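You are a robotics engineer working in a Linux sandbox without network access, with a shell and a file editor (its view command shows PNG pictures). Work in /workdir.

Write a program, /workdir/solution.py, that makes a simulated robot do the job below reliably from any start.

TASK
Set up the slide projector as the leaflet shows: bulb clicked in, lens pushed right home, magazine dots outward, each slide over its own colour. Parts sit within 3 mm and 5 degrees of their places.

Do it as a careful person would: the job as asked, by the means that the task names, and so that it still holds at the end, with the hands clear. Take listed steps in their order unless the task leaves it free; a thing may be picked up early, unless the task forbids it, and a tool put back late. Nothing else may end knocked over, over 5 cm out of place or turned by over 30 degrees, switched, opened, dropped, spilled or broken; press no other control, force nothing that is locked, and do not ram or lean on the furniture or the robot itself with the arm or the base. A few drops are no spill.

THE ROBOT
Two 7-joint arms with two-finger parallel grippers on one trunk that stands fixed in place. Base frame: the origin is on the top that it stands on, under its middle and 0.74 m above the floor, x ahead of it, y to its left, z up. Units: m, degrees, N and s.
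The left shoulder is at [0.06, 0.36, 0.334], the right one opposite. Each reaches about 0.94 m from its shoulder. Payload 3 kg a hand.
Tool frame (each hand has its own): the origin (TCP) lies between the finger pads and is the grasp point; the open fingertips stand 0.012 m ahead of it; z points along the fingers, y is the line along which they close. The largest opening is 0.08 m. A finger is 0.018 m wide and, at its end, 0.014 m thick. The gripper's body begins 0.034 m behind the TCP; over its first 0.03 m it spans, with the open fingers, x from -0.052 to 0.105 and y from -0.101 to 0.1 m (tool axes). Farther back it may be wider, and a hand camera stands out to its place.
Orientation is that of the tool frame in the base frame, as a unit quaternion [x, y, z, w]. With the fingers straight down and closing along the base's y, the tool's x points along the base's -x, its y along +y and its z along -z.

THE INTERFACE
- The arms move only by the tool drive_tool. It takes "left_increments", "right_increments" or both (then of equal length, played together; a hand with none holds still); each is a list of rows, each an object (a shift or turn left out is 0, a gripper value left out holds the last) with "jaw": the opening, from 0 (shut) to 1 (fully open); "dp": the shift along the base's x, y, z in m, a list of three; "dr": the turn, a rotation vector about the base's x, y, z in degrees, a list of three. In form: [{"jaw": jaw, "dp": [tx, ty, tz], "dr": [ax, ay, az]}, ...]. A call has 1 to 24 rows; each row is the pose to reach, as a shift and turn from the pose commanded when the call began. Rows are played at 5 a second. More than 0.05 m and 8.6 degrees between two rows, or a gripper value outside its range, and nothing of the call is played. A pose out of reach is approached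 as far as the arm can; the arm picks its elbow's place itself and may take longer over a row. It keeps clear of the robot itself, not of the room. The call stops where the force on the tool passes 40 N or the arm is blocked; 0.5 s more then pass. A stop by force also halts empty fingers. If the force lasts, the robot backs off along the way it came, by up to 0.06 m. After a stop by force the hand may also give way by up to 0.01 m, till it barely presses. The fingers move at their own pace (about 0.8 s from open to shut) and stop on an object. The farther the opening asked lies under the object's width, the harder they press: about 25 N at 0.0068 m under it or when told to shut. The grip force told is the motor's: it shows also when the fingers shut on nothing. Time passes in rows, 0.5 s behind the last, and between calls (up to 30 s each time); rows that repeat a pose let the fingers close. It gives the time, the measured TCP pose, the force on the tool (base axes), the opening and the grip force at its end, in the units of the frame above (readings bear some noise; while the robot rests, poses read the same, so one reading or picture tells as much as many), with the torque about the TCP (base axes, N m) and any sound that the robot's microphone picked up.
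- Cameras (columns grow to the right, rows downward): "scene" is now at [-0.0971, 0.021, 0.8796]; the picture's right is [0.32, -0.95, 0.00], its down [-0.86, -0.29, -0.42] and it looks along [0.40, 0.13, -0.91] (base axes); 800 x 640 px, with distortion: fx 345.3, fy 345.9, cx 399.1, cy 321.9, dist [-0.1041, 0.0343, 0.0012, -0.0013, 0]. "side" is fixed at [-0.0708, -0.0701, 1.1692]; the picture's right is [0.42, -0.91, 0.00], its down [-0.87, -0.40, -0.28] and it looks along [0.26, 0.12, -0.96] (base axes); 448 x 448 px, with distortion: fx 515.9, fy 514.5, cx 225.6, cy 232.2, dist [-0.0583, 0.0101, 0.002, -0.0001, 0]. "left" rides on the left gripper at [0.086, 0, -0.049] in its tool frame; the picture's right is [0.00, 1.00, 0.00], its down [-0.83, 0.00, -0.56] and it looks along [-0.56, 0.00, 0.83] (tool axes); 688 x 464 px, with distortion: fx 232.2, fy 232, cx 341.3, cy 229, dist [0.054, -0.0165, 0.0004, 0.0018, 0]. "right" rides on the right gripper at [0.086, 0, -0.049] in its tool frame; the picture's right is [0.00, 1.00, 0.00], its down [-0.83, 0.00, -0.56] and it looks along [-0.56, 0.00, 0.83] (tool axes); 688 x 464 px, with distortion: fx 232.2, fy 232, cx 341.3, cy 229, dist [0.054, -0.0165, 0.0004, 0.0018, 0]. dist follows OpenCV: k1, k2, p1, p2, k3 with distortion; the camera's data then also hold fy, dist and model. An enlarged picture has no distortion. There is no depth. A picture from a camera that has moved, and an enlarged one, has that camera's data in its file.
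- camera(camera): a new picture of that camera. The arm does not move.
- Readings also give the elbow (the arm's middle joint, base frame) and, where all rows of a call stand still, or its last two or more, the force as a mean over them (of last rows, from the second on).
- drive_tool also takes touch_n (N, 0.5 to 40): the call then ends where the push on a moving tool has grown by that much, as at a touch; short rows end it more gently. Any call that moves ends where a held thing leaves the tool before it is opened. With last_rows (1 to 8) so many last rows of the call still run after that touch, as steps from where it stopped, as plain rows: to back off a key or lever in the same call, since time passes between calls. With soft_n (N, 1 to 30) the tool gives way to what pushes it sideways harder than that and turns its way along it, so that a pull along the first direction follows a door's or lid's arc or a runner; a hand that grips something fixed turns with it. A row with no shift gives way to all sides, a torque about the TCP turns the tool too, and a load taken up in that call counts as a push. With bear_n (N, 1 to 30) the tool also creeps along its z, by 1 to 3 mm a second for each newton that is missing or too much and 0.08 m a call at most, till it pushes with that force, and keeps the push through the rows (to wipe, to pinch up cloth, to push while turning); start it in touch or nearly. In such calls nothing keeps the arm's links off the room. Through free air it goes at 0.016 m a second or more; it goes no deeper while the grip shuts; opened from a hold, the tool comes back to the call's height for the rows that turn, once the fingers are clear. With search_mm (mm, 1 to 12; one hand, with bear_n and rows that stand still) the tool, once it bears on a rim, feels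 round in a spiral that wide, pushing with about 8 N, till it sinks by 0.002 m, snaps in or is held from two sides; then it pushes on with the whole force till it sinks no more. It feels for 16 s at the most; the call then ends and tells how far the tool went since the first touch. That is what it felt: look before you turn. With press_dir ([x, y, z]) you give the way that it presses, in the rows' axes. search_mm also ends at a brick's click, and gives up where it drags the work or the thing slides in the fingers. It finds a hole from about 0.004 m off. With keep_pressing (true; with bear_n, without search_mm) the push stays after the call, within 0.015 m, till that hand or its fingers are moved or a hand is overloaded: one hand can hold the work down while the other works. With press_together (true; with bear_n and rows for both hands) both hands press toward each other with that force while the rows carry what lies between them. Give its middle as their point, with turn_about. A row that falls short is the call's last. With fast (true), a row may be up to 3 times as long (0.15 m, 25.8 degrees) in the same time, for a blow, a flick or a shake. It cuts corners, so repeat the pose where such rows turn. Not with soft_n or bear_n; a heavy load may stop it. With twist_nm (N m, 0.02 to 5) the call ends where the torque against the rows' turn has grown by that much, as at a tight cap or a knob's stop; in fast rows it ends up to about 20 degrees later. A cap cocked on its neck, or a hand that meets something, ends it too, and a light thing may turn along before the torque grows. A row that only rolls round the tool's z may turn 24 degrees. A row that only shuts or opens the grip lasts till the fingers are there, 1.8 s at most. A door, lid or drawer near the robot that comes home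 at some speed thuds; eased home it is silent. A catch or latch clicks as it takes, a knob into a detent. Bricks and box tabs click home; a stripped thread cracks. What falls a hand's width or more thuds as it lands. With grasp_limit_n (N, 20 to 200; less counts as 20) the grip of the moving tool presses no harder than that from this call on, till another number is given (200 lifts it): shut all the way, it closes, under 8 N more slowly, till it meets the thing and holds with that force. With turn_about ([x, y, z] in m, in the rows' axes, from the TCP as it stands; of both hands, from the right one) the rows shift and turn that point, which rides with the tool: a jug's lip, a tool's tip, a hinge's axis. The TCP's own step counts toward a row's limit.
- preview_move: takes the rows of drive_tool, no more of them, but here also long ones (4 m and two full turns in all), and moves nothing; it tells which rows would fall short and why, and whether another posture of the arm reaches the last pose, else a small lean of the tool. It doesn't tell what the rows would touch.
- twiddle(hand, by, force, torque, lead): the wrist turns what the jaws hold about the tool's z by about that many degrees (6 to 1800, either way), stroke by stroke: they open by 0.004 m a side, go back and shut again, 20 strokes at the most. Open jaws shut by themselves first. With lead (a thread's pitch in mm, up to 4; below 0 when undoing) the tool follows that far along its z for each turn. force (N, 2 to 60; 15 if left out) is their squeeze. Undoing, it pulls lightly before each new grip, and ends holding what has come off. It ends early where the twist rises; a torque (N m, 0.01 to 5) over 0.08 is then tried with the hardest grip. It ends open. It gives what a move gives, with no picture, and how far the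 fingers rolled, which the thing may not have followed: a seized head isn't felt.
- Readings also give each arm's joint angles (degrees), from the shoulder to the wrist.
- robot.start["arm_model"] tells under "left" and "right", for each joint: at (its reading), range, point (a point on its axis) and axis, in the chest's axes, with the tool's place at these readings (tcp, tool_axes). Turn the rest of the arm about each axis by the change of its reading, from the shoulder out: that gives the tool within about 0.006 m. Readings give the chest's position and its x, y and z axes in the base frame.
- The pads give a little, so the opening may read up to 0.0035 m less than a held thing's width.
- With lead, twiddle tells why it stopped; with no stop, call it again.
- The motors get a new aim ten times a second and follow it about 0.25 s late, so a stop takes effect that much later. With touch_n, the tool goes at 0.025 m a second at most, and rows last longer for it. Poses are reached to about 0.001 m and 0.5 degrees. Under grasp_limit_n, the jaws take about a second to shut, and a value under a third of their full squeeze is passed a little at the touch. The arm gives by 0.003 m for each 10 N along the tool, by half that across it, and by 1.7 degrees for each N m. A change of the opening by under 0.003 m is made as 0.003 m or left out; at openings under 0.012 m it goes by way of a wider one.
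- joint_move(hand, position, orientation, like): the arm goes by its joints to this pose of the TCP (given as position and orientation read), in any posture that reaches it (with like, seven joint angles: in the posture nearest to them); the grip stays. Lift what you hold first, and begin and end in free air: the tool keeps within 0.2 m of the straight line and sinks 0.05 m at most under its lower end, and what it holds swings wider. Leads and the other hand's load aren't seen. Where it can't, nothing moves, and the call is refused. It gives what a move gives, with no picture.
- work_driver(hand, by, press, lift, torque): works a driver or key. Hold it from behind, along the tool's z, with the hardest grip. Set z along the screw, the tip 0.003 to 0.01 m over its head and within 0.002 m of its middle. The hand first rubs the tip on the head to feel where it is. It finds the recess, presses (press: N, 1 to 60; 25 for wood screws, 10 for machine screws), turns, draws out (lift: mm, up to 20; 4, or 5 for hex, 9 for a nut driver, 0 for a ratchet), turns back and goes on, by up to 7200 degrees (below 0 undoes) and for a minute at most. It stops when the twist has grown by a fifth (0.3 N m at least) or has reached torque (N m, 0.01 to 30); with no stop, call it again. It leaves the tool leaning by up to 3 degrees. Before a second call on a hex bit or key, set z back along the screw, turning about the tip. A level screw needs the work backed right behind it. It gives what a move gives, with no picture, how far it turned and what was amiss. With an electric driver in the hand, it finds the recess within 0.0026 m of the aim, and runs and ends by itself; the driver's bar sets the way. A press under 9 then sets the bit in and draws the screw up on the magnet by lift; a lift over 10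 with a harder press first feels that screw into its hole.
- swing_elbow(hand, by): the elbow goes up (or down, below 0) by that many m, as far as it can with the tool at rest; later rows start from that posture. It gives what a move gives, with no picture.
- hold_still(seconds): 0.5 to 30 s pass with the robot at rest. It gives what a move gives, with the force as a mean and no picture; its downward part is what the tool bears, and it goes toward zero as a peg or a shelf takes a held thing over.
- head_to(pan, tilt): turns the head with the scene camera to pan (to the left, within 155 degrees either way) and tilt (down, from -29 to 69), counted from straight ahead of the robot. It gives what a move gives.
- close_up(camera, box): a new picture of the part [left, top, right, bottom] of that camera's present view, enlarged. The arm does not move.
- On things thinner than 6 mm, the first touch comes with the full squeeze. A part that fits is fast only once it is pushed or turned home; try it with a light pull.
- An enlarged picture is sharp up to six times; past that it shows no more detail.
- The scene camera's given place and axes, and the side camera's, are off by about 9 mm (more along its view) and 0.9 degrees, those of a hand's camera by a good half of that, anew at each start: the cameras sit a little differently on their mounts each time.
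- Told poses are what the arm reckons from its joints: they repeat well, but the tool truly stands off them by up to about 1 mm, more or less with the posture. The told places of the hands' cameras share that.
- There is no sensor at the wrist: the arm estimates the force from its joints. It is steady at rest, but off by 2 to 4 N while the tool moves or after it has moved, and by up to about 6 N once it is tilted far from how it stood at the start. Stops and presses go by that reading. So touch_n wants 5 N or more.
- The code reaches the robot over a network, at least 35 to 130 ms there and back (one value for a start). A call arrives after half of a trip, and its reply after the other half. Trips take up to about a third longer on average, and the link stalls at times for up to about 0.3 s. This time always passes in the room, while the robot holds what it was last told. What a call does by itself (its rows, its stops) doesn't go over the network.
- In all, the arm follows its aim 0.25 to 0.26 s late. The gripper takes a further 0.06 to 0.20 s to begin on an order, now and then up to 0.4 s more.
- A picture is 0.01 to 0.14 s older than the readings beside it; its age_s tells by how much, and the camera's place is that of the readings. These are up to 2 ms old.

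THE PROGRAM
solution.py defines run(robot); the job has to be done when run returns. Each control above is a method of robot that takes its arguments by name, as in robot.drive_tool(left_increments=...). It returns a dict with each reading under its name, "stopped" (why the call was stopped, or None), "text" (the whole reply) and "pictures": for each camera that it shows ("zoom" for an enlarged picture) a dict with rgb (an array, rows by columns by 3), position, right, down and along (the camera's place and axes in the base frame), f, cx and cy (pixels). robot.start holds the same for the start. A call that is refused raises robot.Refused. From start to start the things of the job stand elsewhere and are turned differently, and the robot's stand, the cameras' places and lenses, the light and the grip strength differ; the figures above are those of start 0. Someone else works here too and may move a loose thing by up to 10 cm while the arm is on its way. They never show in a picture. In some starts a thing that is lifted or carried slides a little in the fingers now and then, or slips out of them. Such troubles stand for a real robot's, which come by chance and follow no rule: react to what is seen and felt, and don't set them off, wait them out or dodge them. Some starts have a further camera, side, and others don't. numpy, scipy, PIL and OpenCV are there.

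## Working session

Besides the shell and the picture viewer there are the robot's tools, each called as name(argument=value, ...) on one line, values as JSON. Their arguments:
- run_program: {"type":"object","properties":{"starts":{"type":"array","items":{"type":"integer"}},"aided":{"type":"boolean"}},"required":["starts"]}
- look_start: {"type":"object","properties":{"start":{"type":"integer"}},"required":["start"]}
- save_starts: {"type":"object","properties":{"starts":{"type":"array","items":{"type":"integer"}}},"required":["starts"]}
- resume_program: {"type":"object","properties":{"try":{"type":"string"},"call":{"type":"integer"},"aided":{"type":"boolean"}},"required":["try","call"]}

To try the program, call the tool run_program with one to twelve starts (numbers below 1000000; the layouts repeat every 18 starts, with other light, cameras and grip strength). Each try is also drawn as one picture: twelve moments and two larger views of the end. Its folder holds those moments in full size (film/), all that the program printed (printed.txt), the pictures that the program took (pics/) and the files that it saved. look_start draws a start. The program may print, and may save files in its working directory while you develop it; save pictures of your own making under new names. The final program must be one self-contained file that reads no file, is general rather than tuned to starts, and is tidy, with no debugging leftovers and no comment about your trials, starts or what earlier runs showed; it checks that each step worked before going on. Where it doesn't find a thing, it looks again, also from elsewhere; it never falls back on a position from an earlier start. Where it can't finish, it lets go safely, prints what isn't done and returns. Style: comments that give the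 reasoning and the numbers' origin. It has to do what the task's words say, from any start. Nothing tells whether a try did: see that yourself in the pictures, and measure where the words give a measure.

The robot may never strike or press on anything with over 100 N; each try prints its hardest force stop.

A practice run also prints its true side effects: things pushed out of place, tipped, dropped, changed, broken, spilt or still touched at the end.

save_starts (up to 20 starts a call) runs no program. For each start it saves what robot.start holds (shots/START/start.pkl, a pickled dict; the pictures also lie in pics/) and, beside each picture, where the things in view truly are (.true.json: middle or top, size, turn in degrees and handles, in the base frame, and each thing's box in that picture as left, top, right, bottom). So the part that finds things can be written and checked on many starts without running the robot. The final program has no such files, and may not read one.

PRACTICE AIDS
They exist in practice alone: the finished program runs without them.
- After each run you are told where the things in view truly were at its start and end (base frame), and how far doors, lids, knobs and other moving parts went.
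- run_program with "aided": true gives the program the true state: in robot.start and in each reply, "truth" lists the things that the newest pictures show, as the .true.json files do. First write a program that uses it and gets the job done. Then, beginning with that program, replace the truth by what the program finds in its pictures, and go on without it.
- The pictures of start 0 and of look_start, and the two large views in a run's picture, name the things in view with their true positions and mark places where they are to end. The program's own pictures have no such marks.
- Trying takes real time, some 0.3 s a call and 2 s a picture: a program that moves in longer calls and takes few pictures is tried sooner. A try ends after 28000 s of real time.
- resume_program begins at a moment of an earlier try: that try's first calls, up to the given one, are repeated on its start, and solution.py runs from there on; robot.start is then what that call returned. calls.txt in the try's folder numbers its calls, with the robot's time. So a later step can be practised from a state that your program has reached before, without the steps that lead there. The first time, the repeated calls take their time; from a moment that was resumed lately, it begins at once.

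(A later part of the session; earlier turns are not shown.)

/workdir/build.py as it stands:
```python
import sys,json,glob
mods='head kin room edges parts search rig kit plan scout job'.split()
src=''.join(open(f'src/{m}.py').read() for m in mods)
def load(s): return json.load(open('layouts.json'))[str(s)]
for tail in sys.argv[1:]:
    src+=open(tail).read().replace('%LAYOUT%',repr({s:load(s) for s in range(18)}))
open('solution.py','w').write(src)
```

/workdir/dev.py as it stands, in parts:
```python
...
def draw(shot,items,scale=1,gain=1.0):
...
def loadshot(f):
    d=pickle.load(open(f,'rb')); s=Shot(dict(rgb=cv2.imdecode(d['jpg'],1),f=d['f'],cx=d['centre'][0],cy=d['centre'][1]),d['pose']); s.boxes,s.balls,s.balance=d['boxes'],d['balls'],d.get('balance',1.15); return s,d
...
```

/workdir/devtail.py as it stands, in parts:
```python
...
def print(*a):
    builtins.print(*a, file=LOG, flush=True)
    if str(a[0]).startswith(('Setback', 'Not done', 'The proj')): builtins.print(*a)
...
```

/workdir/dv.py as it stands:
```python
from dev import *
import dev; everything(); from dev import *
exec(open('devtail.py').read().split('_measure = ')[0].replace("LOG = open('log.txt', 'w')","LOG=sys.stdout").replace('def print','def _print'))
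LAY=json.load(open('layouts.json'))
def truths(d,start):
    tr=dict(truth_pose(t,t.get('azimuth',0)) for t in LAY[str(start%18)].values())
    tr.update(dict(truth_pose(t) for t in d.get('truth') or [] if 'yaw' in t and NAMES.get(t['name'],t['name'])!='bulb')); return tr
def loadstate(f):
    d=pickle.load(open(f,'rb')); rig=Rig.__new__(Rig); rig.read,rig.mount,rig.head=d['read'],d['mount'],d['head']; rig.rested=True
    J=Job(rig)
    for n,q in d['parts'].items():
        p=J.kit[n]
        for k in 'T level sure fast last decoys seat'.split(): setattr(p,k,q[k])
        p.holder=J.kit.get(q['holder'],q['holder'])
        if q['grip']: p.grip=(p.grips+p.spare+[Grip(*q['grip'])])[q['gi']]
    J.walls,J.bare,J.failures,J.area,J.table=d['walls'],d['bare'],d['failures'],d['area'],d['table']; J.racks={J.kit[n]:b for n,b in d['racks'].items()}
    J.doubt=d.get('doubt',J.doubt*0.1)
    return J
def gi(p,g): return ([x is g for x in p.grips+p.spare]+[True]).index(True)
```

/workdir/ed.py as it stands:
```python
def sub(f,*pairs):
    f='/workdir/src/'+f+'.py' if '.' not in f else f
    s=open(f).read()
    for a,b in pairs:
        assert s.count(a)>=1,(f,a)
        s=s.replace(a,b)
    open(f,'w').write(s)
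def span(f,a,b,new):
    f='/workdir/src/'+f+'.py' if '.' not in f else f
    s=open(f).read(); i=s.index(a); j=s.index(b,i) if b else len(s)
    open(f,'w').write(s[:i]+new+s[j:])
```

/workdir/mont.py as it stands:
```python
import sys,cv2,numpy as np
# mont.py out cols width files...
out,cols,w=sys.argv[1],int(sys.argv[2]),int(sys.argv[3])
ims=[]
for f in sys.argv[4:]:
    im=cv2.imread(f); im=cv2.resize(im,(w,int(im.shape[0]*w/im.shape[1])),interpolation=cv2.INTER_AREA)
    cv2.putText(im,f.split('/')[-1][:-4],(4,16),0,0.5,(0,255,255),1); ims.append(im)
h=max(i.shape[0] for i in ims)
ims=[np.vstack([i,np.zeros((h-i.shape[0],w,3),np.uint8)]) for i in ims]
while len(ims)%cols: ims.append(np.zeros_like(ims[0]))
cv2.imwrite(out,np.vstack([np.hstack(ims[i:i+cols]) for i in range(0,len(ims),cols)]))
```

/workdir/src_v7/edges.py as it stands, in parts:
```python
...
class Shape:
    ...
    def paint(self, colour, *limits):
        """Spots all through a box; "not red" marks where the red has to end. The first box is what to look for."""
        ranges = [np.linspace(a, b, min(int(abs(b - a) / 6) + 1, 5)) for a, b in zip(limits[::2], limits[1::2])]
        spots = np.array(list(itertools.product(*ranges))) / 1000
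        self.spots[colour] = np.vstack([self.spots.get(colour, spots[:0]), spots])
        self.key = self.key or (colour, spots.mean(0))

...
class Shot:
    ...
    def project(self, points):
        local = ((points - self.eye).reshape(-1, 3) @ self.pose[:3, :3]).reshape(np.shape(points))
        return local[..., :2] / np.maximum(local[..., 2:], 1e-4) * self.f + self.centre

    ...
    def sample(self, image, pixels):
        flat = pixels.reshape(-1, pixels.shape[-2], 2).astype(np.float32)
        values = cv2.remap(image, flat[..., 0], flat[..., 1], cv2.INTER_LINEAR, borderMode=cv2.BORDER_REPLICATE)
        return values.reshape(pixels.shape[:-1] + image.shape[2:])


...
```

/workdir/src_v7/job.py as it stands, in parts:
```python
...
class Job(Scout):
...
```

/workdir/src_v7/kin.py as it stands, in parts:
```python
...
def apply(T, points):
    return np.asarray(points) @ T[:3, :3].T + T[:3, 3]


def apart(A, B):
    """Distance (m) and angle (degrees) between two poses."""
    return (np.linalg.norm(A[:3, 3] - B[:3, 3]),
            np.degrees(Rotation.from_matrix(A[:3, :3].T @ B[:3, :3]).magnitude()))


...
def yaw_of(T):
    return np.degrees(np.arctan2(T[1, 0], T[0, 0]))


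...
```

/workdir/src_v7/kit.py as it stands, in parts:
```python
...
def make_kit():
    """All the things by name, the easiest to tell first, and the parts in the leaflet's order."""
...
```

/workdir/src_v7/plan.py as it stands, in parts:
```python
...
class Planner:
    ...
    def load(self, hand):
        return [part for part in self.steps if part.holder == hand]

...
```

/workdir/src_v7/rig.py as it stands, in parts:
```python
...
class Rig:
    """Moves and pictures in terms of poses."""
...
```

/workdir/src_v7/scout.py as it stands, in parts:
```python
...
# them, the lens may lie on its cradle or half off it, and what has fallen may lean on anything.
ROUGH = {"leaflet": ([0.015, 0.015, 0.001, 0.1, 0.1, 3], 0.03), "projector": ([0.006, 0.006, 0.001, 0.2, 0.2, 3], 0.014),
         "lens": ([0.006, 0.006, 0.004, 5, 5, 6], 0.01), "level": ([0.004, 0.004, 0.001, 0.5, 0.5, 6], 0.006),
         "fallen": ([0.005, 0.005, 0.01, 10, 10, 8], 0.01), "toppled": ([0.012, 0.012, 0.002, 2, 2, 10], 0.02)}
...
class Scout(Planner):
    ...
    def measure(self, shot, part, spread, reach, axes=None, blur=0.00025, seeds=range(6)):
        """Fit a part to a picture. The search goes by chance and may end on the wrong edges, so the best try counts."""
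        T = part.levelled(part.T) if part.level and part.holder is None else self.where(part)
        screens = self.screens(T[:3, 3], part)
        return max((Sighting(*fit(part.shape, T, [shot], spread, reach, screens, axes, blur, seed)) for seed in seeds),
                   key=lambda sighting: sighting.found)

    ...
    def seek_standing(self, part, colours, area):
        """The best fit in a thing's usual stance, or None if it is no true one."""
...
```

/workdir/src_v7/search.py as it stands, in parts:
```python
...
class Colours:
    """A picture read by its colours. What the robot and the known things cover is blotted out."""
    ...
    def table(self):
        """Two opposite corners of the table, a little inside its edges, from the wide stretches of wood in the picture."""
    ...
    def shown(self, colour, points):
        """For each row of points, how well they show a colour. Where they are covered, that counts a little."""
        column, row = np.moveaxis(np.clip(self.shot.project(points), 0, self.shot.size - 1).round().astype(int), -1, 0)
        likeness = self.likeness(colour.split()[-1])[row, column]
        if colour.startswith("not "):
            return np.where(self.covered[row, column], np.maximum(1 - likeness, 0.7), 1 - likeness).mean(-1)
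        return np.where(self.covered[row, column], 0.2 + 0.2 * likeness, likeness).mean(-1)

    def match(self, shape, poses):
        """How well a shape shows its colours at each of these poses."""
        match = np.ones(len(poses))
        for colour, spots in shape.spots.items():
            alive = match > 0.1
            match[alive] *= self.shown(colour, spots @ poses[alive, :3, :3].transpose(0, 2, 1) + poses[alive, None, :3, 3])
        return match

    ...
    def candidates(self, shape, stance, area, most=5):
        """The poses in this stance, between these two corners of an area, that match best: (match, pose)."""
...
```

```bash
cd /workdir; python3 build.py; grep -n -B9 -A7 "Setback: the left" runs/074_start626/log.txt | cut -c1-200; echo -----; grep -n -B5 -A2 "Setback: the left\|doesn't go" runs/074_start621/log.txt | cut -c1-200; echo ----; grep -n -B4 -A4 "no way" runs/074_start622/log.txt | cut -c1-200; d=runs/073_start626/pics; python3 mont.py v/a.png 4 450 $d/269_zoom.png $d/270_zoom.png $d/276_zoom.png $d/277_zoom.png $d/278_zoom.png $d/283_zoom.png $d/289_zoom.png $d/296_zoom.png $d/297_zoom.png $d/300_zoom.png $d/301_zoom.png $d/306_zoom.png
```

```text
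19-      > drive_tool 96.1 stopped in row 15 (right hand): TOUCH
20-    f006_bulb refine found 0.31 share 1.00 moved [ 1.   2.9 -1.4] [-0.9 -0.4  1.2] vs truth [-0.5  2.8 11.1]
21-    f007_bulb climb4 w0.307 found 0.31 share 1.00 moved [ 0. -0.  0.] [-0.  0.  0.] vs truth [-0.5  2.8 11.1]
22-    f008_bulb climb5 w0.047 found 0.67 share 1.00 moved [ 1.7 -2.2 -0.4] [0.  0.1 2.2] vs truth [-1.1  0.6 -0.4]
23-    f009_bulb climb12 w0.048 found 0.53 share 1.00 moved [ 4.9 -1.6  6.5] [-5.3  9.2  0.3] vs truth [2.2 1.2 6.5]
24-    f010_bulb refine found 0.71 share 1.00 moved [-2.  -1.  -5.1] [-2.3 -5.4  2.9] vs truth [0.2 0.2 1.4]
25-   plan_pick -> bulb 10.4 left grip w28 c1.4 visit 3.6 [80. 51. -7. 81.  2. 34. 52.]
26-      > REFUSED joint_move joint_move was refused: it found no way there; nothing moved
27-      > drive_tool 118.9 left hand out of reach, approached as far as the arm can: row 12 (row 12: the arm would meet the robot's body; short by 0.012 m and 0.0 degrees)
28:Setback: the left arm didn't get there: row 12 (row 12: the arm would meet the robot's body; short by 0.012 m and 0.0 degrees).
29-  recover False t 119 real 102
30-  survey  t 120 real 103
31-   overview -> True
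32-  look_out leaflet t 127 real 113
33-    f011_leaflet climb5 w0.017 found 0.58 share 0.47 moved [ 5.3 53.9  0.1] [0.  0.  7.9] vs truth [  -9.2 -107.4   -0.4]
34-   survey -> leaflet [573 -93   0] d108; projector [286  65   0] d1; cover [402 257   0] d1; magazine [ 449 -286    0] d1; lens [ 414 -107   27] d5; red slide [ 167 -253   29] d1; blue slide [ 154 
35-== install bulb t 138 real 118
36-   plan_pick -> bulb 14.3 left grip w28 c1.4 visit 7.7 [80. 51. -7. 81.  2. 34. 52.]
37-      > REFUSED joint_move joint_move was refused: it found no way there; nothing moved
38-    f012_bulb refine found 0.70 share 1.00 moved [-1.1  0.9 -1.2] [-0.2 -0.4 -0.2] vs truth [-0.9  1.1  0.2]
39-      > drive_tool 150.7 left hand out of reach, approached as far as the arm can: row 1 (row 1: the arm would meet the robot's body; short by 0.016 m and 1.0 degrees)
40:Setback: the left hand didn't get there: row 1 (row 1: the arm would meet the robot's body; short by 0.016 m and 1.0 degrees).
41-  recover False t 151 real 124
42-  survey  t 153 real 124
43-      > REFUSED joint_move joint_move was refused: it found no way there; nothing moved
44-   overview -> True
45-   survey -> leaflet [573 -93   0]; projector [286  65   0] d1; cover [402 257   0] d1; magazine [ 449 -286    0] d1; lens [ 414 -107   27] d5; red slide [ 167 -253   29] d1; blue slide [ 154 -287 
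46-  inspect bulb t 163 real 134
47-    f013_bulb refine found 0.68 share 1.00 moved [ 0.2 -0.3  1. ] [0.1 0.3 0.3] vs truth [-0.7  0.9  1.2]
-----
130-   read_dots -> magazine red white blue yellow green
131-   plan_pick -> red slide 10 left grip w3 c0.0 visit 3.1 [ 59.  39.  20.  96. -17.  48. -57.]
132-   plan_pick -> white slide 7.48 left grip w3 c2.0 visit 3.4 [ 70.  20.   7. 127.  18.  29.  97.]
133-== install white slide t 397 real 306
134-   plan_pick -> white slide 7.48 left grip w3 c2.0 visit 3.4 [ 70.  20.   7. 127.  18.  29.  97.]
135:Setback: the left arm would come too near the robot.
136-  recover True t 410 real 311
137-  survey  t 412 real 311
--
157-  inspect blue slide t 470 real 353
158-    f072_blue_slide refine found 0.79 share 0.60 moved [-0.7  0.8  0.4] [-0.4  1.  -0. ] vs truth [0.1 0.7 0.5]
159-   plan_pick -> red slide 8.96 left grip w3 c2.0 visit 4.9 [ 70.  34.   2. 103.  16.  40.  96.]
160-== install red slide t 484 real 360
161-   plan_pick -> red slide 8.96 left grip w3 c2.0 visit 4.9 [ 70.  34.   2. 103.  16.  40.  96.]
162:Setback: the left arm would come too near the robot.
163-  recover True t 500 real 366
164-  survey  t 502 real 367
--
215-      > drive_tool 676.0 stopped in row 11 (left hand): TOUCH
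216-      > drive_tool 681.9 the left tool went since the first touch: [0.0019, -0.0038, 0.0002]
217-      > drive_tool 681.9 stopped in row 2 (left hand): it sank and bears again, or is held from two sides; the commanded pose is now the measured one
218-      > drive_tool 683.1 stopped in row 3 (left hand): TOUCH
219-   push_home -> False off [-2.2  4.  29.7] force [0.4, 1.4, -1.6]
220:Setback: the yellow slide doesn't go in.
221-  recover False t 686 real 496
222-  survey  t 688 real 497
--
235-  inspect yellow slide t 741 real 540
236-    f099_yellow_slide refine found 0.70 share 0.64 moved [-0.1  0.7  0.2] [ 0.4 -0.3 -0.4] vs truth [-0.5  0.1  0.4]
237-   plan_pick -> white slide 11.1 left grip w3 c2.0 visit 6.1 [ 69.  20.   7. 127.  18.  29.  97.]
238-== install white slide t 746 real 544
239-   plan_pick -> white slide 11.1 left grip w3 c2.0 visit 6.1 [ 69.  20.   7. 127.  18.  29.  97.]
240:Setback: the left arm would come too near the robot.
241-  recover True t 756 real 548
242-  survey  t 757 real 548
----
26-    f008_projector check_home found 0.52 share 0.77 moved [-0.1  0.1  0.1] [-0.  -0.  -0.1] vs truth [-0.1 -0.8  0.2]
27-    f009_bulb put_in found 0.63 share 0.95 moved [0.  0.4 0.8] [ 0.4 -0.3  0. ] vs truth [0.7 0.4 0.3]
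28-== install condenser t 83 real 71
29-   plan_pick -> condenser 18.4 right grip w10 c4.0 visit 10.6 [-132.  -68. -131.   59.  -36.   69.  -84.]
30:Setback: the right arm finds no way.
31-  recover False t 91 real 77
32-  survey  t 95 real 78
33-   overview -> True
34-    f010_cover confirm found 0.10 share 1.00 moved [-1.   0.4  0.4] [-0.3  0.1  0.2] vs truth [-0.1 53.2 -0. ]
```

View /workdir/v/a.png

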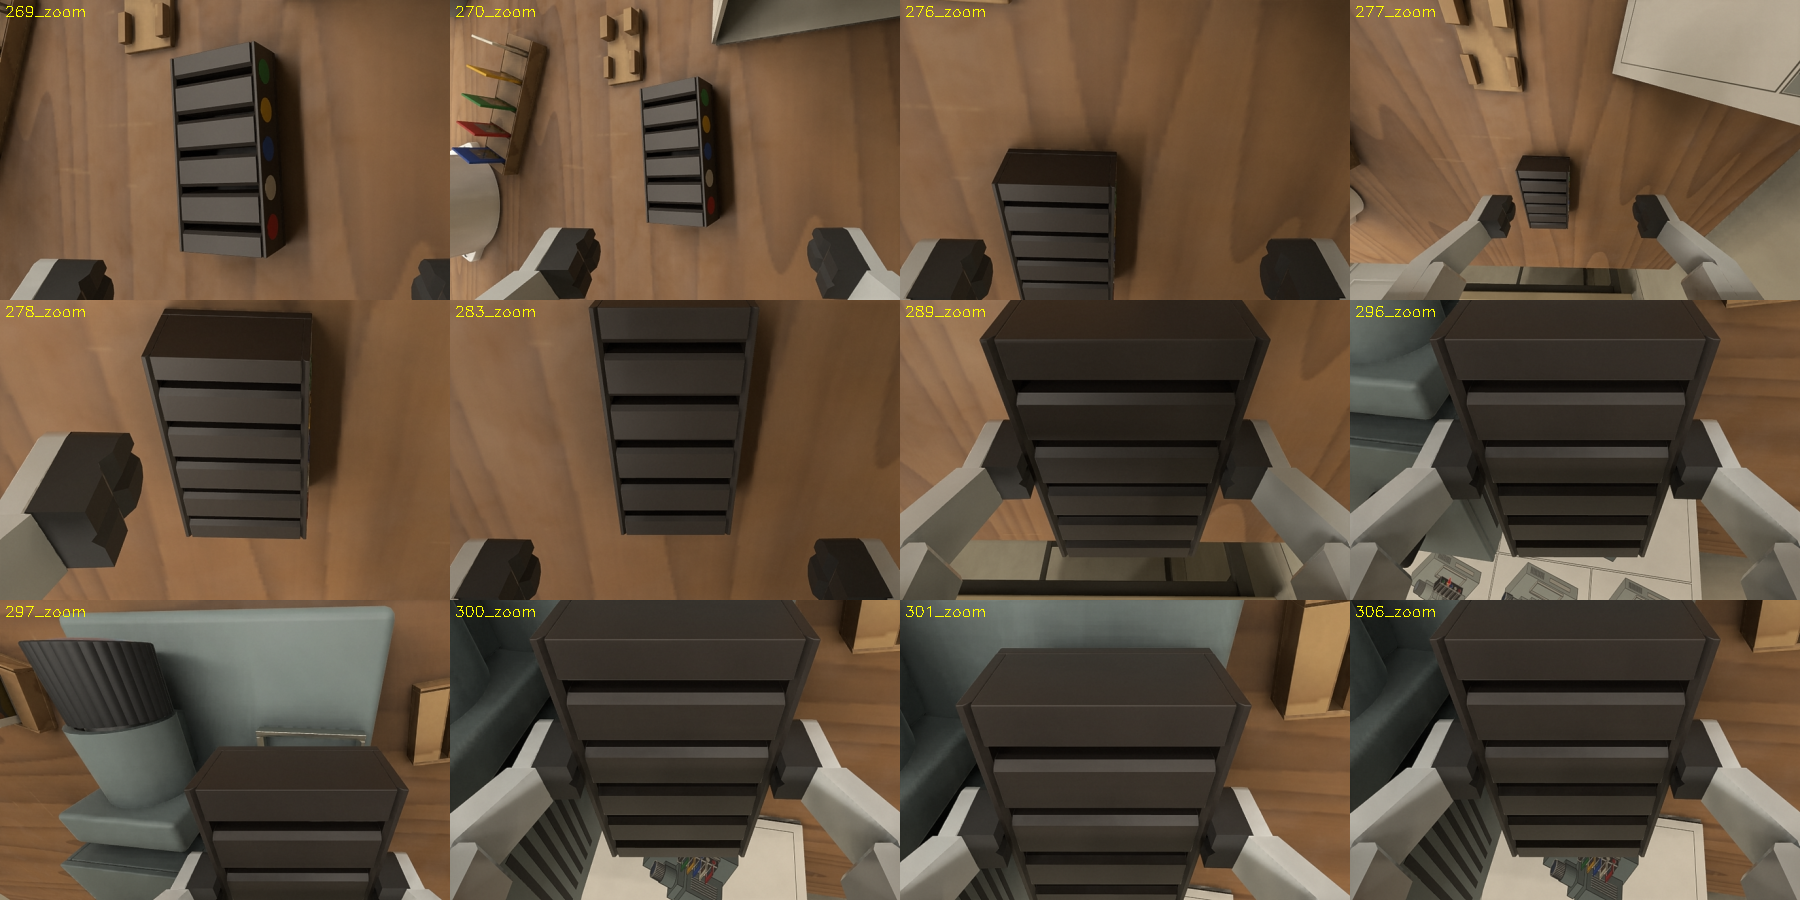

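```bash
cd /workdir; sed -n 1,18p runs/074_start626/log.txt | cut -c1-330; grep -n "leaflet" runs/074_start626/log.txt | cut -c1-150; cat probe2.py; grep -h -o "survey -> leaflet [^;]*" runs/0[4-7]*/log.txt | grep -o " d[0-9]*" | sort | uniq -c | sort -k2.2n | tr '\n' ' '; grep -c "look_out leaflet" runs/0[4-7]*/log.txt | grep -v ":0"; ls runs/074_start626/o*; python3 mont.py v/a.png 2 900 runs/074_start626/o000.jpg runs/074_start626/o010.jpg runs/074_start626/f011_leaflet.jpg
```

```text
  edge_out right t 4 real 2
   calibrate -> left True [ 85.8   1.8 -46.1]
   calibrate -> right True [ 78.4   1.  -45.9]
  recover False t 14 real 7
  survey  t 15 real 8
   overview -> True
  look_out leaflet t 15 real 29
    f001_leaflet climb5 w0.016 found 0.96 share 0.16 moved [-14.  -11.5  -0. ] [  0.   -0.  -11.6] vs truth [ -4.7 -40.8  -0.5]
   survey -> leaflet [577 -27   0] d41; projector [287  65   1] d1; cover [402 257   0] d1; magazine [ 449 -286    0] d1; lens [ 414 -107   27] d5; red slide [ 167 -253   29] d1; blue slide [ 154 -287   29] d1; yellow slide [ 194 -188   29] d2; green slide [ 180 -220   29] d1; heat filter [234 222  30] d1; white slide [ 207 -153
== install bulb t 34 real 35
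  inspect projector t 34 real 35
    f002_projector refine found 0.58 share 1.00 moved [-1.3 -0.1 -0.3] [-0.2  0.3 -0.5] vs truth [-1.  -0.4  0.4]
   plan_pick -> bulb 21.5 right grip w25 c6.2 visit 4.2 [ 83.  25.  -2. 132. -69.   1.  54.]
    f003_bulb refine found 0.77 share 1.00 moved [ 1.3 -1.7  0.4] [-0.2 -0.  -1.6] vs truth [-0.1 -0.7  0.4]
   grasp -> width 25.7
    f004_bulb check_hold found 0.34 share 0.90 moved [-1.6 -0.  -1.6] [ 0.   0.6 -0. ] vs truth [ 0.   2.2 15.9]
    f005_bulb climb15 w0.426 found 0.71 share 0.85 moved [-9.7 -1.1  3.6] [-7.  59.3 -5.4] vs truth [ 0.5 -0.8 -0.2]
  set_down bulb t 64 real 58
7:  look_out leaflet t 15 real 29
8:    f001_leaflet climb5 w0.016 found 0.96 share 0.16 moved [-14.  -11.5  -0. ] [  0.   -0.  -11.6] vs truth [ -4.7 -40.8  -0.5]
9:   survey -> leaflet [577 -27   0] d41; projector [287  65   1] d1; cover [402 257   0] d1; magazine [ 449 -286    0] d1; lens [ 414 -107   27] d5; 
32:  look_out leaflet t 127 real 113
33:    f011_leaflet climb5 w0.017 found 0.58 share 0.47 moved [ 5.3 53.9  0.1] [0.  0.  7.9] vs truth [  -9.2 -107.4   -0.4]
34:   survey -> leaflet [573 -93   0] d108; projector [286  65   0] d1; cover [402 257   0] d1; magazine [ 449 -286    0] d1; lens [ 414 -107   27] d5
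45:   survey -> leaflet [573 -93   0]; projector [286  65   0] d1; cover [402 257   0] d1; magazine [ 449 -286    0] d1; lens [ 414 -107   27] d5; red
253:   survey -> leaflet [573 -93   0]; projector [289  64   0] d2; lamp block [210 396   0]
def run(robot):
    s = robot.start
    print([l for l in s.get('text').split('\n') if l.startswith(('time', 'left_joint', 'right_joint', 'stop', 'left_w', 'right_w', 'left_force', 'right_force'))])
    for cam in ('scene', 'side', 'right', 'left'):
        try: robot.camera(camera=cam)
        except Exception as e: print(e)
      1  d107       1  d108       1  d15       1  d27       1  d41       1  d8       2  d1       4  d5       9  d3      17  d6      34  d2 runs/056_start428/log.txt:1
runs/074_start626/log.txt:2
runs/074_start626/o000.jpg
runs/074_start626/o000.pkl
runs/074_start626/o010.jpg
runs/074_start626/o010.pkl
runs/074_start626/o012.jpg
runs/074_start626/o012.pkl
runs/074_start626/o108.jpg
runs/074_start626/o108.pkl
```

View /workdir/v/a.png

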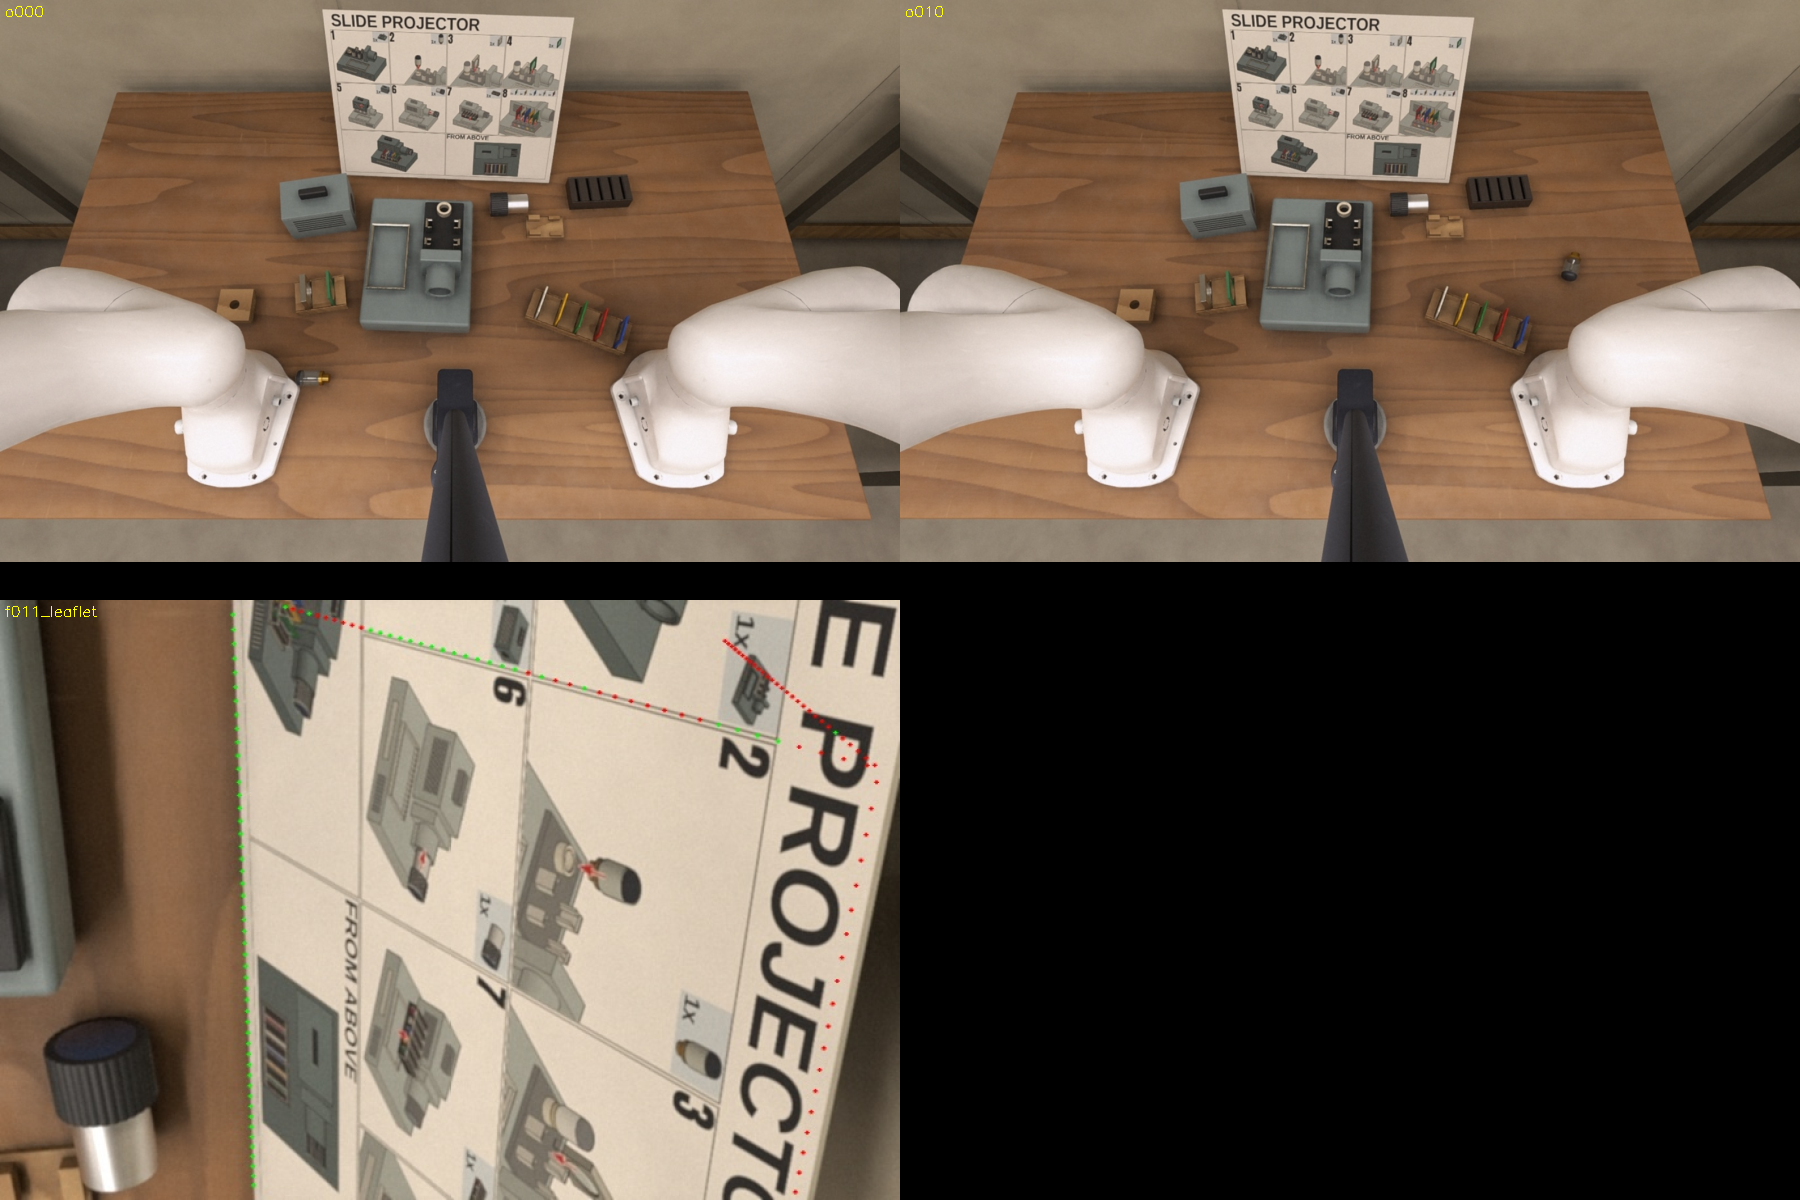

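```bash
cd /workdir; grep -n -A22 "^def leaflet_shape" src/parts.py; cat > t93.py <<'EOF'
from dv import *
import glob,re
kit,_=make_kit(); L=kit['leaflet']
seen=set()
for f in sorted(glob.glob('runs/0[3-7]*/o000.pkl'))[::-1]:
    s=int(re.findall(r'start(\d+)',f)[0])
    if s in seen: continue
    seen.add(s)
    shot,d=loadshot(f); tr=truths(d,s)
    if 'leaflet' not in tr: continue
    C=Colours(shot); T=tr['leaflet']
    parts={c:round(float(C.shown(c,apply(T,sp)[None])[0]),2) for c,sp in L.shape.spots.items()}
    px=shot.project(apply(T,L.shape.spots['white'] if 'white' in L.shape.spots else list(L.shape.spots.values())[0]))
    print(s,s%18,'%.2f'%C.match(L.shape,T[None])[0],parts,np.median(shot.sample(C.channels,px[None])[0],0).round(2))
EOF
OMP_NUM_THREADS=1 python3 t93.py | sort -k3n | awk 'NR<=14 || NR%8==0'
```

```text
193:def leaflet_shape():
194-    """A card folded to a roof, the printed side toward -y."""
195-    s = Shape(6.0)
196-    s.bar([(-96.5, 0), (52, 265), (96.5, 0)], -210, 210, "yzx")
197-    for z in (10, 50, 90):
198-        y = -96.5 + z * 148.5 / 265
199-        s.paint("white", -195, 195, y, y, z, z)
200-        s.paint("not wood", -195, 195, y, y, z, z)
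201-    # The wall behind may be as pale as the card, so only the table serves to tell where it ends.
202-    s.paint("wood", -195, 195, -115, -115, 0, 0)
203-    s.paint("wood", -230, -230, -90, -70, 0, 0)
204-    s.paint("wood", 230, 230, -90, -70, 0, 0)
205-    return s
88 16 0.63 {'white': 0.77, 'not wood': 0.99, 'wood': 0.83} [5.35 0.17 0.  ]
245 11 0.68 {'white': 0.85, 'not wood': 0.99, 'wood': 0.8} [5.28 0.19 0.01]
209 11 0.69 {'white': 0.85, 'not wood': 0.99, 'wood': 0.82} [ 5.28  0.18 -0.  ]
243 9 0.69 {'white': 0.77, 'not wood': 0.99, 'wood': 0.9} [5.32 0.15 0.  ]
207 9 0.71 {'white': 0.82, 'not wood': 0.99, 'wood': 0.87} [5.34 0.15 0.01]
208 10 0.71 {'white': 0.79, 'not wood': 0.99, 'wood': 0.91} [5.33 0.17 0.01]
515 11 0.71 {'white': 0.85, 'not wood': 0.99, 'wood': 0.84} [5.29 0.18 0.  ]
170 8 0.72 {'white': 0.8, 'not wood': 0.99, 'wood': 0.91} [5.28 0.17 0.01]
513 9 0.72 {'white': 0.79, 'not wood': 0.99, 'wood': 0.92} [5.33 0.18 0.  ]
224 8 0.74 {'white': 0.82, 'not wood': 0.99, 'wood': 0.91} [ 5.31  0.15 -0.  ]
226 10 0.74 {'white': 0.82, 'not wood': 0.99, 'wood': 0.92} [5.31 0.16 0.01]
242 8 0.74 {'white': 0.83, 'not wood': 0.99, 'wood': 0.91} [5.32 0.15 0.  ]
4 4 0.74 {'white': 0.77, 'not wood': 0.99, 'wood': 0.96} [5.27 0.16 0.  ]
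130 4 0.75 {'white': 0.84, 'not wood': 0.99, 'wood': 0.9} [5.29 0.17 0.01]
212 14 0.75 {'white': 0.83, 'not wood': 0.99, 'wood': 0.91} [5.23 0.17 0.  ]
405 9 0.76 {'white': 0.84, 'not wood': 0.99, 'wood': 0.9} [5.32 0.17 0.01]
57 3 0.77 {'white': 0.79, 'not wood': 0.99, 'wood': 0.99} [5.31 0.18 0.01]
414 0 0.79 {'white': 0.8, 'not wood': 0.99, 'wood': 1.0} [5.36 0.17 0.01]
232 16 0.81 {'white': 0.82, 'not wood': 0.99, 'wood': 0.99} [ 5.35  0.16 -0.  ]
16 16 0.82 {'white': 0.83, 'not wood': 0.99, 'wood': 1.0} [5.31 0.16 0.01]
3 3 0.82 {'white': 0.84, 'not wood': 0.99, 'wood': 0.99} [ 5.26  0.18 -0.  ]
205 7 0.83 {'white': 0.84, 'not wood': 0.99, 'wood': 0.99} [5.25 0.17 0.01]
427 13 0.83 {'white': 0.85, 'not wood': 0.99, 'wood': 0.98} [5.32 0.18 0.01]
412 16 0.84 {'white': 0.85, 'not wood': 0.99, 'wood': 1.0} [5.21 0.18 0.  ]
```

```bash
cd /workdir; cat > t94.py <<'EOF'
from dv import *
class R: pass
for f,s in (('runs/074_start626/o000.pkl',626),('runs/056_start428/o000.pkl',428)):
    shot,d=loadshot(f); tr=truths(d,s); T=tr['leaflet']
    r=R(); r.start=pickle.load(open('shots/14/start.pkl','rb')); J=Job(Rig(r)); L=J.kit['leaflet']
    C=Colours(shot); area=C.table(); print('area',area,'truth',T[:3,3],yaw_of(T),C.match(L.shape,T[None]))
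    for m,G in C.candidates(L.shape,L.stances[0],area): 
        L.T=G; sg=J.measure(shot,L,*ROUGH['leaflet'],blur=0.0006,seeds=range(1)); L.T=None
        print('%.2f'%m,G[:3,3],'%.0f'%yaw_of(G),'->',sg.T[:3,3],'%.0f found %.2f share %.2f match %.2f'%(yaw_of(sg.T),sg.found,sg.share,C.match(L.shape,sg.T[None])[0]))
    L.T=T; sg=J.measure(shot,L,*ROUGH['leaflet'],blur=0.0006,seeds=range(3)); L.T=None
    print('from truth',sg.T[:3,3],'%.0f found %.2f share %.2f match %.2f'%(yaw_of(sg.T),sg.found,sg.share,C.match(L.shape,sg.T[None])[0]))
    b=J.seek_standing(L,C,area); print(b and (b.T[:3,3],b.found,b.share))
    cv2.imwrite('v/a.png' if s==626 else 'v/b.png',draw(shot,[(L.shape,sg.T)])[:420,450:1150])
EOF
OMP_NUM_THREADS=1 python3 t94.py; grep -n -A40 "^class Marks" src/edges.py; grep -n -A62 "^def fit" src/edges.py
```

```text
area (array([-0.03 , -0.626]), array([0.697, 0.731])) truth [0.582 0.014 0.001] -92.99999999999999 [0.746]
0.62 [0.627 0.004 0.   ] -71 -> [ 0.606 -0.002 -0.   ] -71 found 0.12 share 0.89 match 0.45
0.56 [0.651 0.119 0.   ] -119 -> [ 0.635  0.13  -0.   ] -116 found 0.13 share 0.84 match 0.36
0.48 [ 0.699 -0.138  0.   ] -12 -> [ 0.686 -0.136 -0.   ] -12 found 0.25 share 0.76 match 0.43
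0.47 [0.478 0.016 0.   ] 90 -> [ 0.497 -0.008  0.   ] 92 found 0.15 share 1.00 match 0.24
0.49 [0.515 0.175 0.   ] 58 -> [0.537 0.186 0.   ] 57 found 0.13 share 1.00 match 0.21
from truth [0.586 0.012 0.001] -93 found 0.69 share 1.00 match 0.76
None
area (array([-0.03 , -0.631]), array([0.701, 0.724])) truth [0.582 0.014 0.001] -92.99999999999999 [0.748]
0.64 [0.628 0.005 0.   ] -70 -> [ 0.615 -0.001 -0.   ] -71 found 0.11 share 0.93 match 0.47
0.48 [ 0.702 -0.133  0.   ] -11 -> [ 0.7   -0.137 -0.   ] -11 found 0.26 share 0.78 match 0.47
0.54 [0.652 0.12  0.   ] -119 -> [ 0.628  0.131 -0.   ] -115 found 0.11 share 0.90 match 0.35
0.48 [0.517 0.178 0.   ] 59 -> [0.538 0.191 0.   ] 59 found 0.11 share 1.00 match 0.15
0.49 [ 0.472 -0.046  0.   ] 109 -> [ 0.462 -0.034 -0.   ] 106 found 0.13 share 1.00 match 0.36
from truth [0.588 0.013 0.001] -92 found 0.60 share 1.00 match 0.77
None
178:class Marks:
179-    """For each visible edge point of a posed shape: the picture's best edges across it, within `reach` (m)."""
180-
181-    def __init__(self, shape, T, shot, reach, screens=(), most=900):
182-        points, along, outward, tone, shows = shape.seen_from(apply(inv(T), shot.eye))
183-        self.expected = shows.sum()
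184-        shows[shows] = shot.sees(apply(T, points[shows]), screens)
185-        self.index = np.nonzero(shows)[0]
186-        if len(self.index) > most:
187-            self.index = self.index[np.linspace(0, len(self.index) - 1, most).astype(int)]
188-        self.shot, self.points, self.share = shot, points[self.index], shows.sum() / max(self.expected, 1)
189-        along, outward, tone = along[self.index], outward[self.index], tone[self.index]
190-        self.pixels = shot.project(apply(T, self.points))
191-        if not len(self.index):
192-            return
193-        tangent = unit(shot.project(apply(T, self.points + 1e-4 * along)) - self.pixels + 1e-12)
194-        self.normal = tangent[:, ::-1] * [1, -1]
195-        beyond = shot.project(apply(T, self.points + 1e-4 * outward)) - self.pixels
196-        self.normal *= np.where((beyond * self.normal).sum(1) < 0, -1, 1)[:, None]
197-        self.scale = shot.f / np.median(apply(inv(shot.pose) @ T, self.points)[:, 2])  # pixels for a metre
198-        n = int(np.ceil(max(reach * self.scale, 3))) + 2
199-        across = self.pixels[:, None] + np.arange(-n, n + 1)[:, None] * self.normal[:, None]
200-        profile = np.mean([shot.sample(shot.channels, across + s * tangent[:, None]) for s in range(-4, 5, 2)], 0)
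201-        step = profile[:, :-2] - profile[:, 2:]
202-        slope = np.linalg.norm(step, axis=-1)
203-        left, middle, right = slope[:, :-2], slope[:, 1:-1], slope[:, 2:]
204-        # Any clear edge counts about the same; a step of 0.06 (a few grey levels) counts half.
205-        strength = np.where((middle > left) & (middle >= right), middle ** 2 / (middle ** 2 + 0.06 ** 2), 0)
206-        strength *= np.where((step[:, 1:-1] * tone[:, None]).sum(-1) < 0, 0.1, 1)
207-        offset = np.arange(-n + 2, n - 1) + 0.5 * (left - right) / np.minimum(left - 2 * middle + right, -1e-9)
208-        best = np.argsort(-strength, 1)[:, :6]
209-        self.strength = np.take_along_axis(strength, best, 1)
210-        self.offset = np.where(self.strength > 0, np.take_along_axis(offset, best, 1), 1e3)
211-
212-    def shifts(self, T):
213-        """How far each point moves across its edge, in pixels, if the part stands at T."""
214-        return ((self.shot.project(apply(T, self.points)) - self.pixels) * self.normal).sum(1)
215-
216-    def slopes(self, T, axes):
217-        """The points' shifts for each metre along, and radian about, these axes (a pose in the shape's frame)."""
218-        return np.stack([self.shifts(T @ axes @ twist(d * 1e-6) @ inv(axes)) * 1e6 for d in np.eye(6)], 1)
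237:def fit(shape, T, shots, spread, reach, screens=(), axes=None, blur=0.00025, seed=0):
238-    """Move a shape until its edges lie on the pictures' edges.
239-
240-    spread is how far the true pose may be from T, in m and degrees, along and about the given axes (a pose;
241-    the base's axes through the shape's origin if left out); reach is how far the edges are sought. Gives the
242-    pose, the share of the visible edge points that found an edge there, and the share that was in view.
243-    """
244-    spread = np.append(spread[:3], np.radians(spread[3:])) + 1e-7
245-    prior = pose(T[:3, 3]) if axes is None else axes
246-    axes = inv(T) @ prior
247-    rng = np.random.default_rng(seed)
248-
249-    def departure(T):
250-        D = inv(prior) @ T @ axes
251-        return np.append(D[:3, 3], Rotation.from_matrix(D[:3, :3]).as_rotvec())
252-
253-    for stage in range(4):
254-        marks = [m for m in (Marks(shape, T, s, reach, screens) for s in shots) if len(m.index) >= 8]
255-        if not marks:
256-            return T, 0.0, 0.0
257-        slopes = [m.slopes(T, axes) for m in marks]
258-        count = sum(len(m.index) for m in marks)
259-        move, start = np.zeros(6), departure(T)
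260-        if stage == 0 and reach > 0.001:
261-            # Parallel edges make false fits, so try many poses at once and close in on the best few.
262-            leverage = np.sqrt(np.mean(np.vstack([(J / m.scale) ** 2 for J, m in zip(slopes, marks)]), 0))
263-            step, kept = np.minimum(spread, 0.4 * reach / (leverage + 1e-9)), np.zeros((1, 6))
264-            for narrow in (1, 0.45, 0.2, 0.1):
265-                tries = np.vstack([kept, kept[rng.integers(len(kept), size=500)] + rng.normal(size=(500, 6)) * step * narrow])
266-                score = sum(m.scores(tries, J, max(reach * narrow * 0.25, blur)) for J, m in zip(slopes, marks)) / count
267-                kept = tries[np.argsort(0.002 * (((tries + start) / spread) ** 2).sum(1) - score)[:12]]
268-            move = kept[0]
269-        for width in (2.5, 2, 1.5, 1, 1, 1) if stage < 2 else (1, 1, 1):
270-            H, g = np.diag(spread ** -2.0), -(move + start) / spread ** 2
271-            for J, m in zip(slopes, marks):
272-                shifts = J @ move
273-                w = m.agreement(shifts, blur * width)
274-                pull = (w * (m.offset - shifts[:, None])).sum(1) / (w.sum(1) + 1e-9)
275-                # Neighbouring points err alike, so ten of them count as one measurement.
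276-                w = w.max(1) / m.width(blur) ** 2 * 0.1
277-                H += (J.T * w) @ J
278-                g += J.T @ (w * pull)
279-            move = move + np.linalg.solve(H, g)
280-        T = squared(T @ axes @ twist(move) @ inv(axes))
281-        reach = max(reach / 3, 4 * blur)
282-    found = sum(m.agreement(J @ move, 2 * blur).max(1).sum() for J, m in zip(slopes, marks)) / count
283-    return T, found, max(m.share for m in marks)
```

View /workdir/v/a.png

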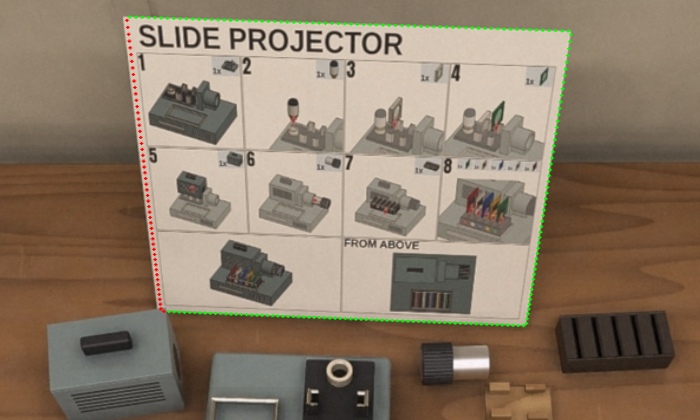

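```bash
cd /workdir; cat > t95.py <<'EOF'
from dv import *
import glob,re
class R: pass
r=R(); r.start=pickle.load(open('shots/14/start.pkl','rb')); J=Job(Rig(r)); L=J.kit['leaflet']
seen=set(); out=[]
files=[]
for f in sorted(glob.glob('runs/0[3-7]*/o000.pkl'))[::-1]:
    s=int(re.findall(r'start(\d+)',f)[0])
    if s not in seen: seen.add(s); files.append((f,s))
for f,s in files[int(sys.argv[1])::2]:
    shot,d=loadshot(f); tr=truths(d,s)
    if 'leaflet' not in tr: 
        alt=[t for t in LAY[str(s%18)].values() if t['name']=='leaflet']
    C=Colours(shot); area=C.table(); T=tr.get('leaflet')
    cands=C.candidates(L.shape,L.stances[0],area)
    b=J.seek_standing(L,C,area)
    print(s,s%18,'NONE' if b is None else 'ok %.2f %.2f'%(b.found,b.share),'' if b is None or T is None else 'd%.0f a%.1f'%(apart(b.T,T)[0]*1000,apart(b.T,T)[1]),'cand','%.2f'%cands[0][0],'' if T is None else 'd%.0f a%.0f'%(apart(cands[0][1],T)[0]*1000,apart(cands[0][1],T)[1]),'second %.2f'%(cands[1][0] if len(cands)>1 else 0),flush=True)
EOF
export OMP_NUM_THREADS=1; (python3 t95.py 0 > /tmp/o0 & python3 t95.py 1 > /tmp/o1; wait); cat /tmp/o0 /tmp/o1 > /tmp/before
python3 - <<'EOF'
from ed import *
sub('parts',("""    s.paint("wood", -195, 195, -115, -115, 0, 0)
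""","""    s.paint("wood", -195, 195, -115, -115, 0, 0)
    s.paint("not white", -195, 195, -125, -115, 0, 0)
"""))
EOF
(python3 t95.py 0 > /tmp/o0 & python3 t95.py 1 > /tmp/o1; wait); cat /tmp/o0 /tmp/o1 > /tmp/after
for f in before after; do echo $f $(wc -l < /tmp/$f); python3 - $f <<'EOF'
import sys,re
for l in open('/tmp/'+sys.argv[1]):
    d=[int(x) for x in re.findall(r' d(\d+)',l)]; a=[float(x) for x in re.findall(r' a([\d.]+)',l)]
    if 'NONE' in l or (d and (d[0]>9 or d[-1]>30 or a[-1]>5)): print(l.strip())
EOF
done
```

```text
before 90
626 14 NONE  cand 0.62 d46 a22 second 0.56
245 11 ok 0.46 1.00 d12 a0.9 cand 0.84 d7 a2 second 0.52
428 14 NONE  cand 0.64 d47 a23 second 0.48
88 16 ok 0.77 1.00 d18 a4.1 cand 0.83 d24 a5 second 0.47
after 90
245 11 NONE  cand 0.83 d7 a2 second 0.51
88 16 ok 0.77 1.00 d18 a4.1 cand 0.82 d24 a5 second 0.42
```

```bash
cd /workdir; export OMP_NUM_THREADS=1; python3 - <<'EOF'
from ed import *
sub('scout',('"leaflet": ([0.015, 0.015, 0.001, 0.1, 0.1, 3], 0.03)','"leaflet": ([0.015, 0.015, 0.006, 0.3, 0.3, 3], 0.03)'))
EOF
(python3 t95.py 0 > /tmp/o0 & python3 t95.py 1 > /tmp/o1; wait); cat /tmp/o0 /tmp/o1 > /tmp/after2
for f in after after2; do python3 - $f <<'EOF'
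import sys,re,numpy as np
F=[];D=[]
for l in open('/tmp/'+sys.argv[1]):
    d=[int(x) for x in re.findall(r' d(\d+)',l)]; a=[float(x) for x in re.findall(r' a([\d.]+)',l)]
    if 'NONE' in l or (d and (d[0]>9 or d[-1]>30 or a[-1]>5)): print(l.strip())
    if 'ok' in l: F.append(float(l.split()[3])); D+=d[:1]
print(np.percentile(F,[0,5,25,50,100]),np.percentile(D,[50,90,100]))
EOF
done
```

```text
245 11 NONE  cand 0.83 d7 a2 second 0.51
88 16 ok 0.77 1.00 d18 a4.1 cand 0.82 d24 a5 second 0.42
[0.45  0.584 0.69  0.75  0.82 ] [ 3.  6. 18.]
88 16 ok 0.84 1.00 d17 a4.0 cand 0.82 d24 a5 second 0.42
[0.52   0.7245 0.77   0.8    0.89  ] [ 3.  6. 17.]
```

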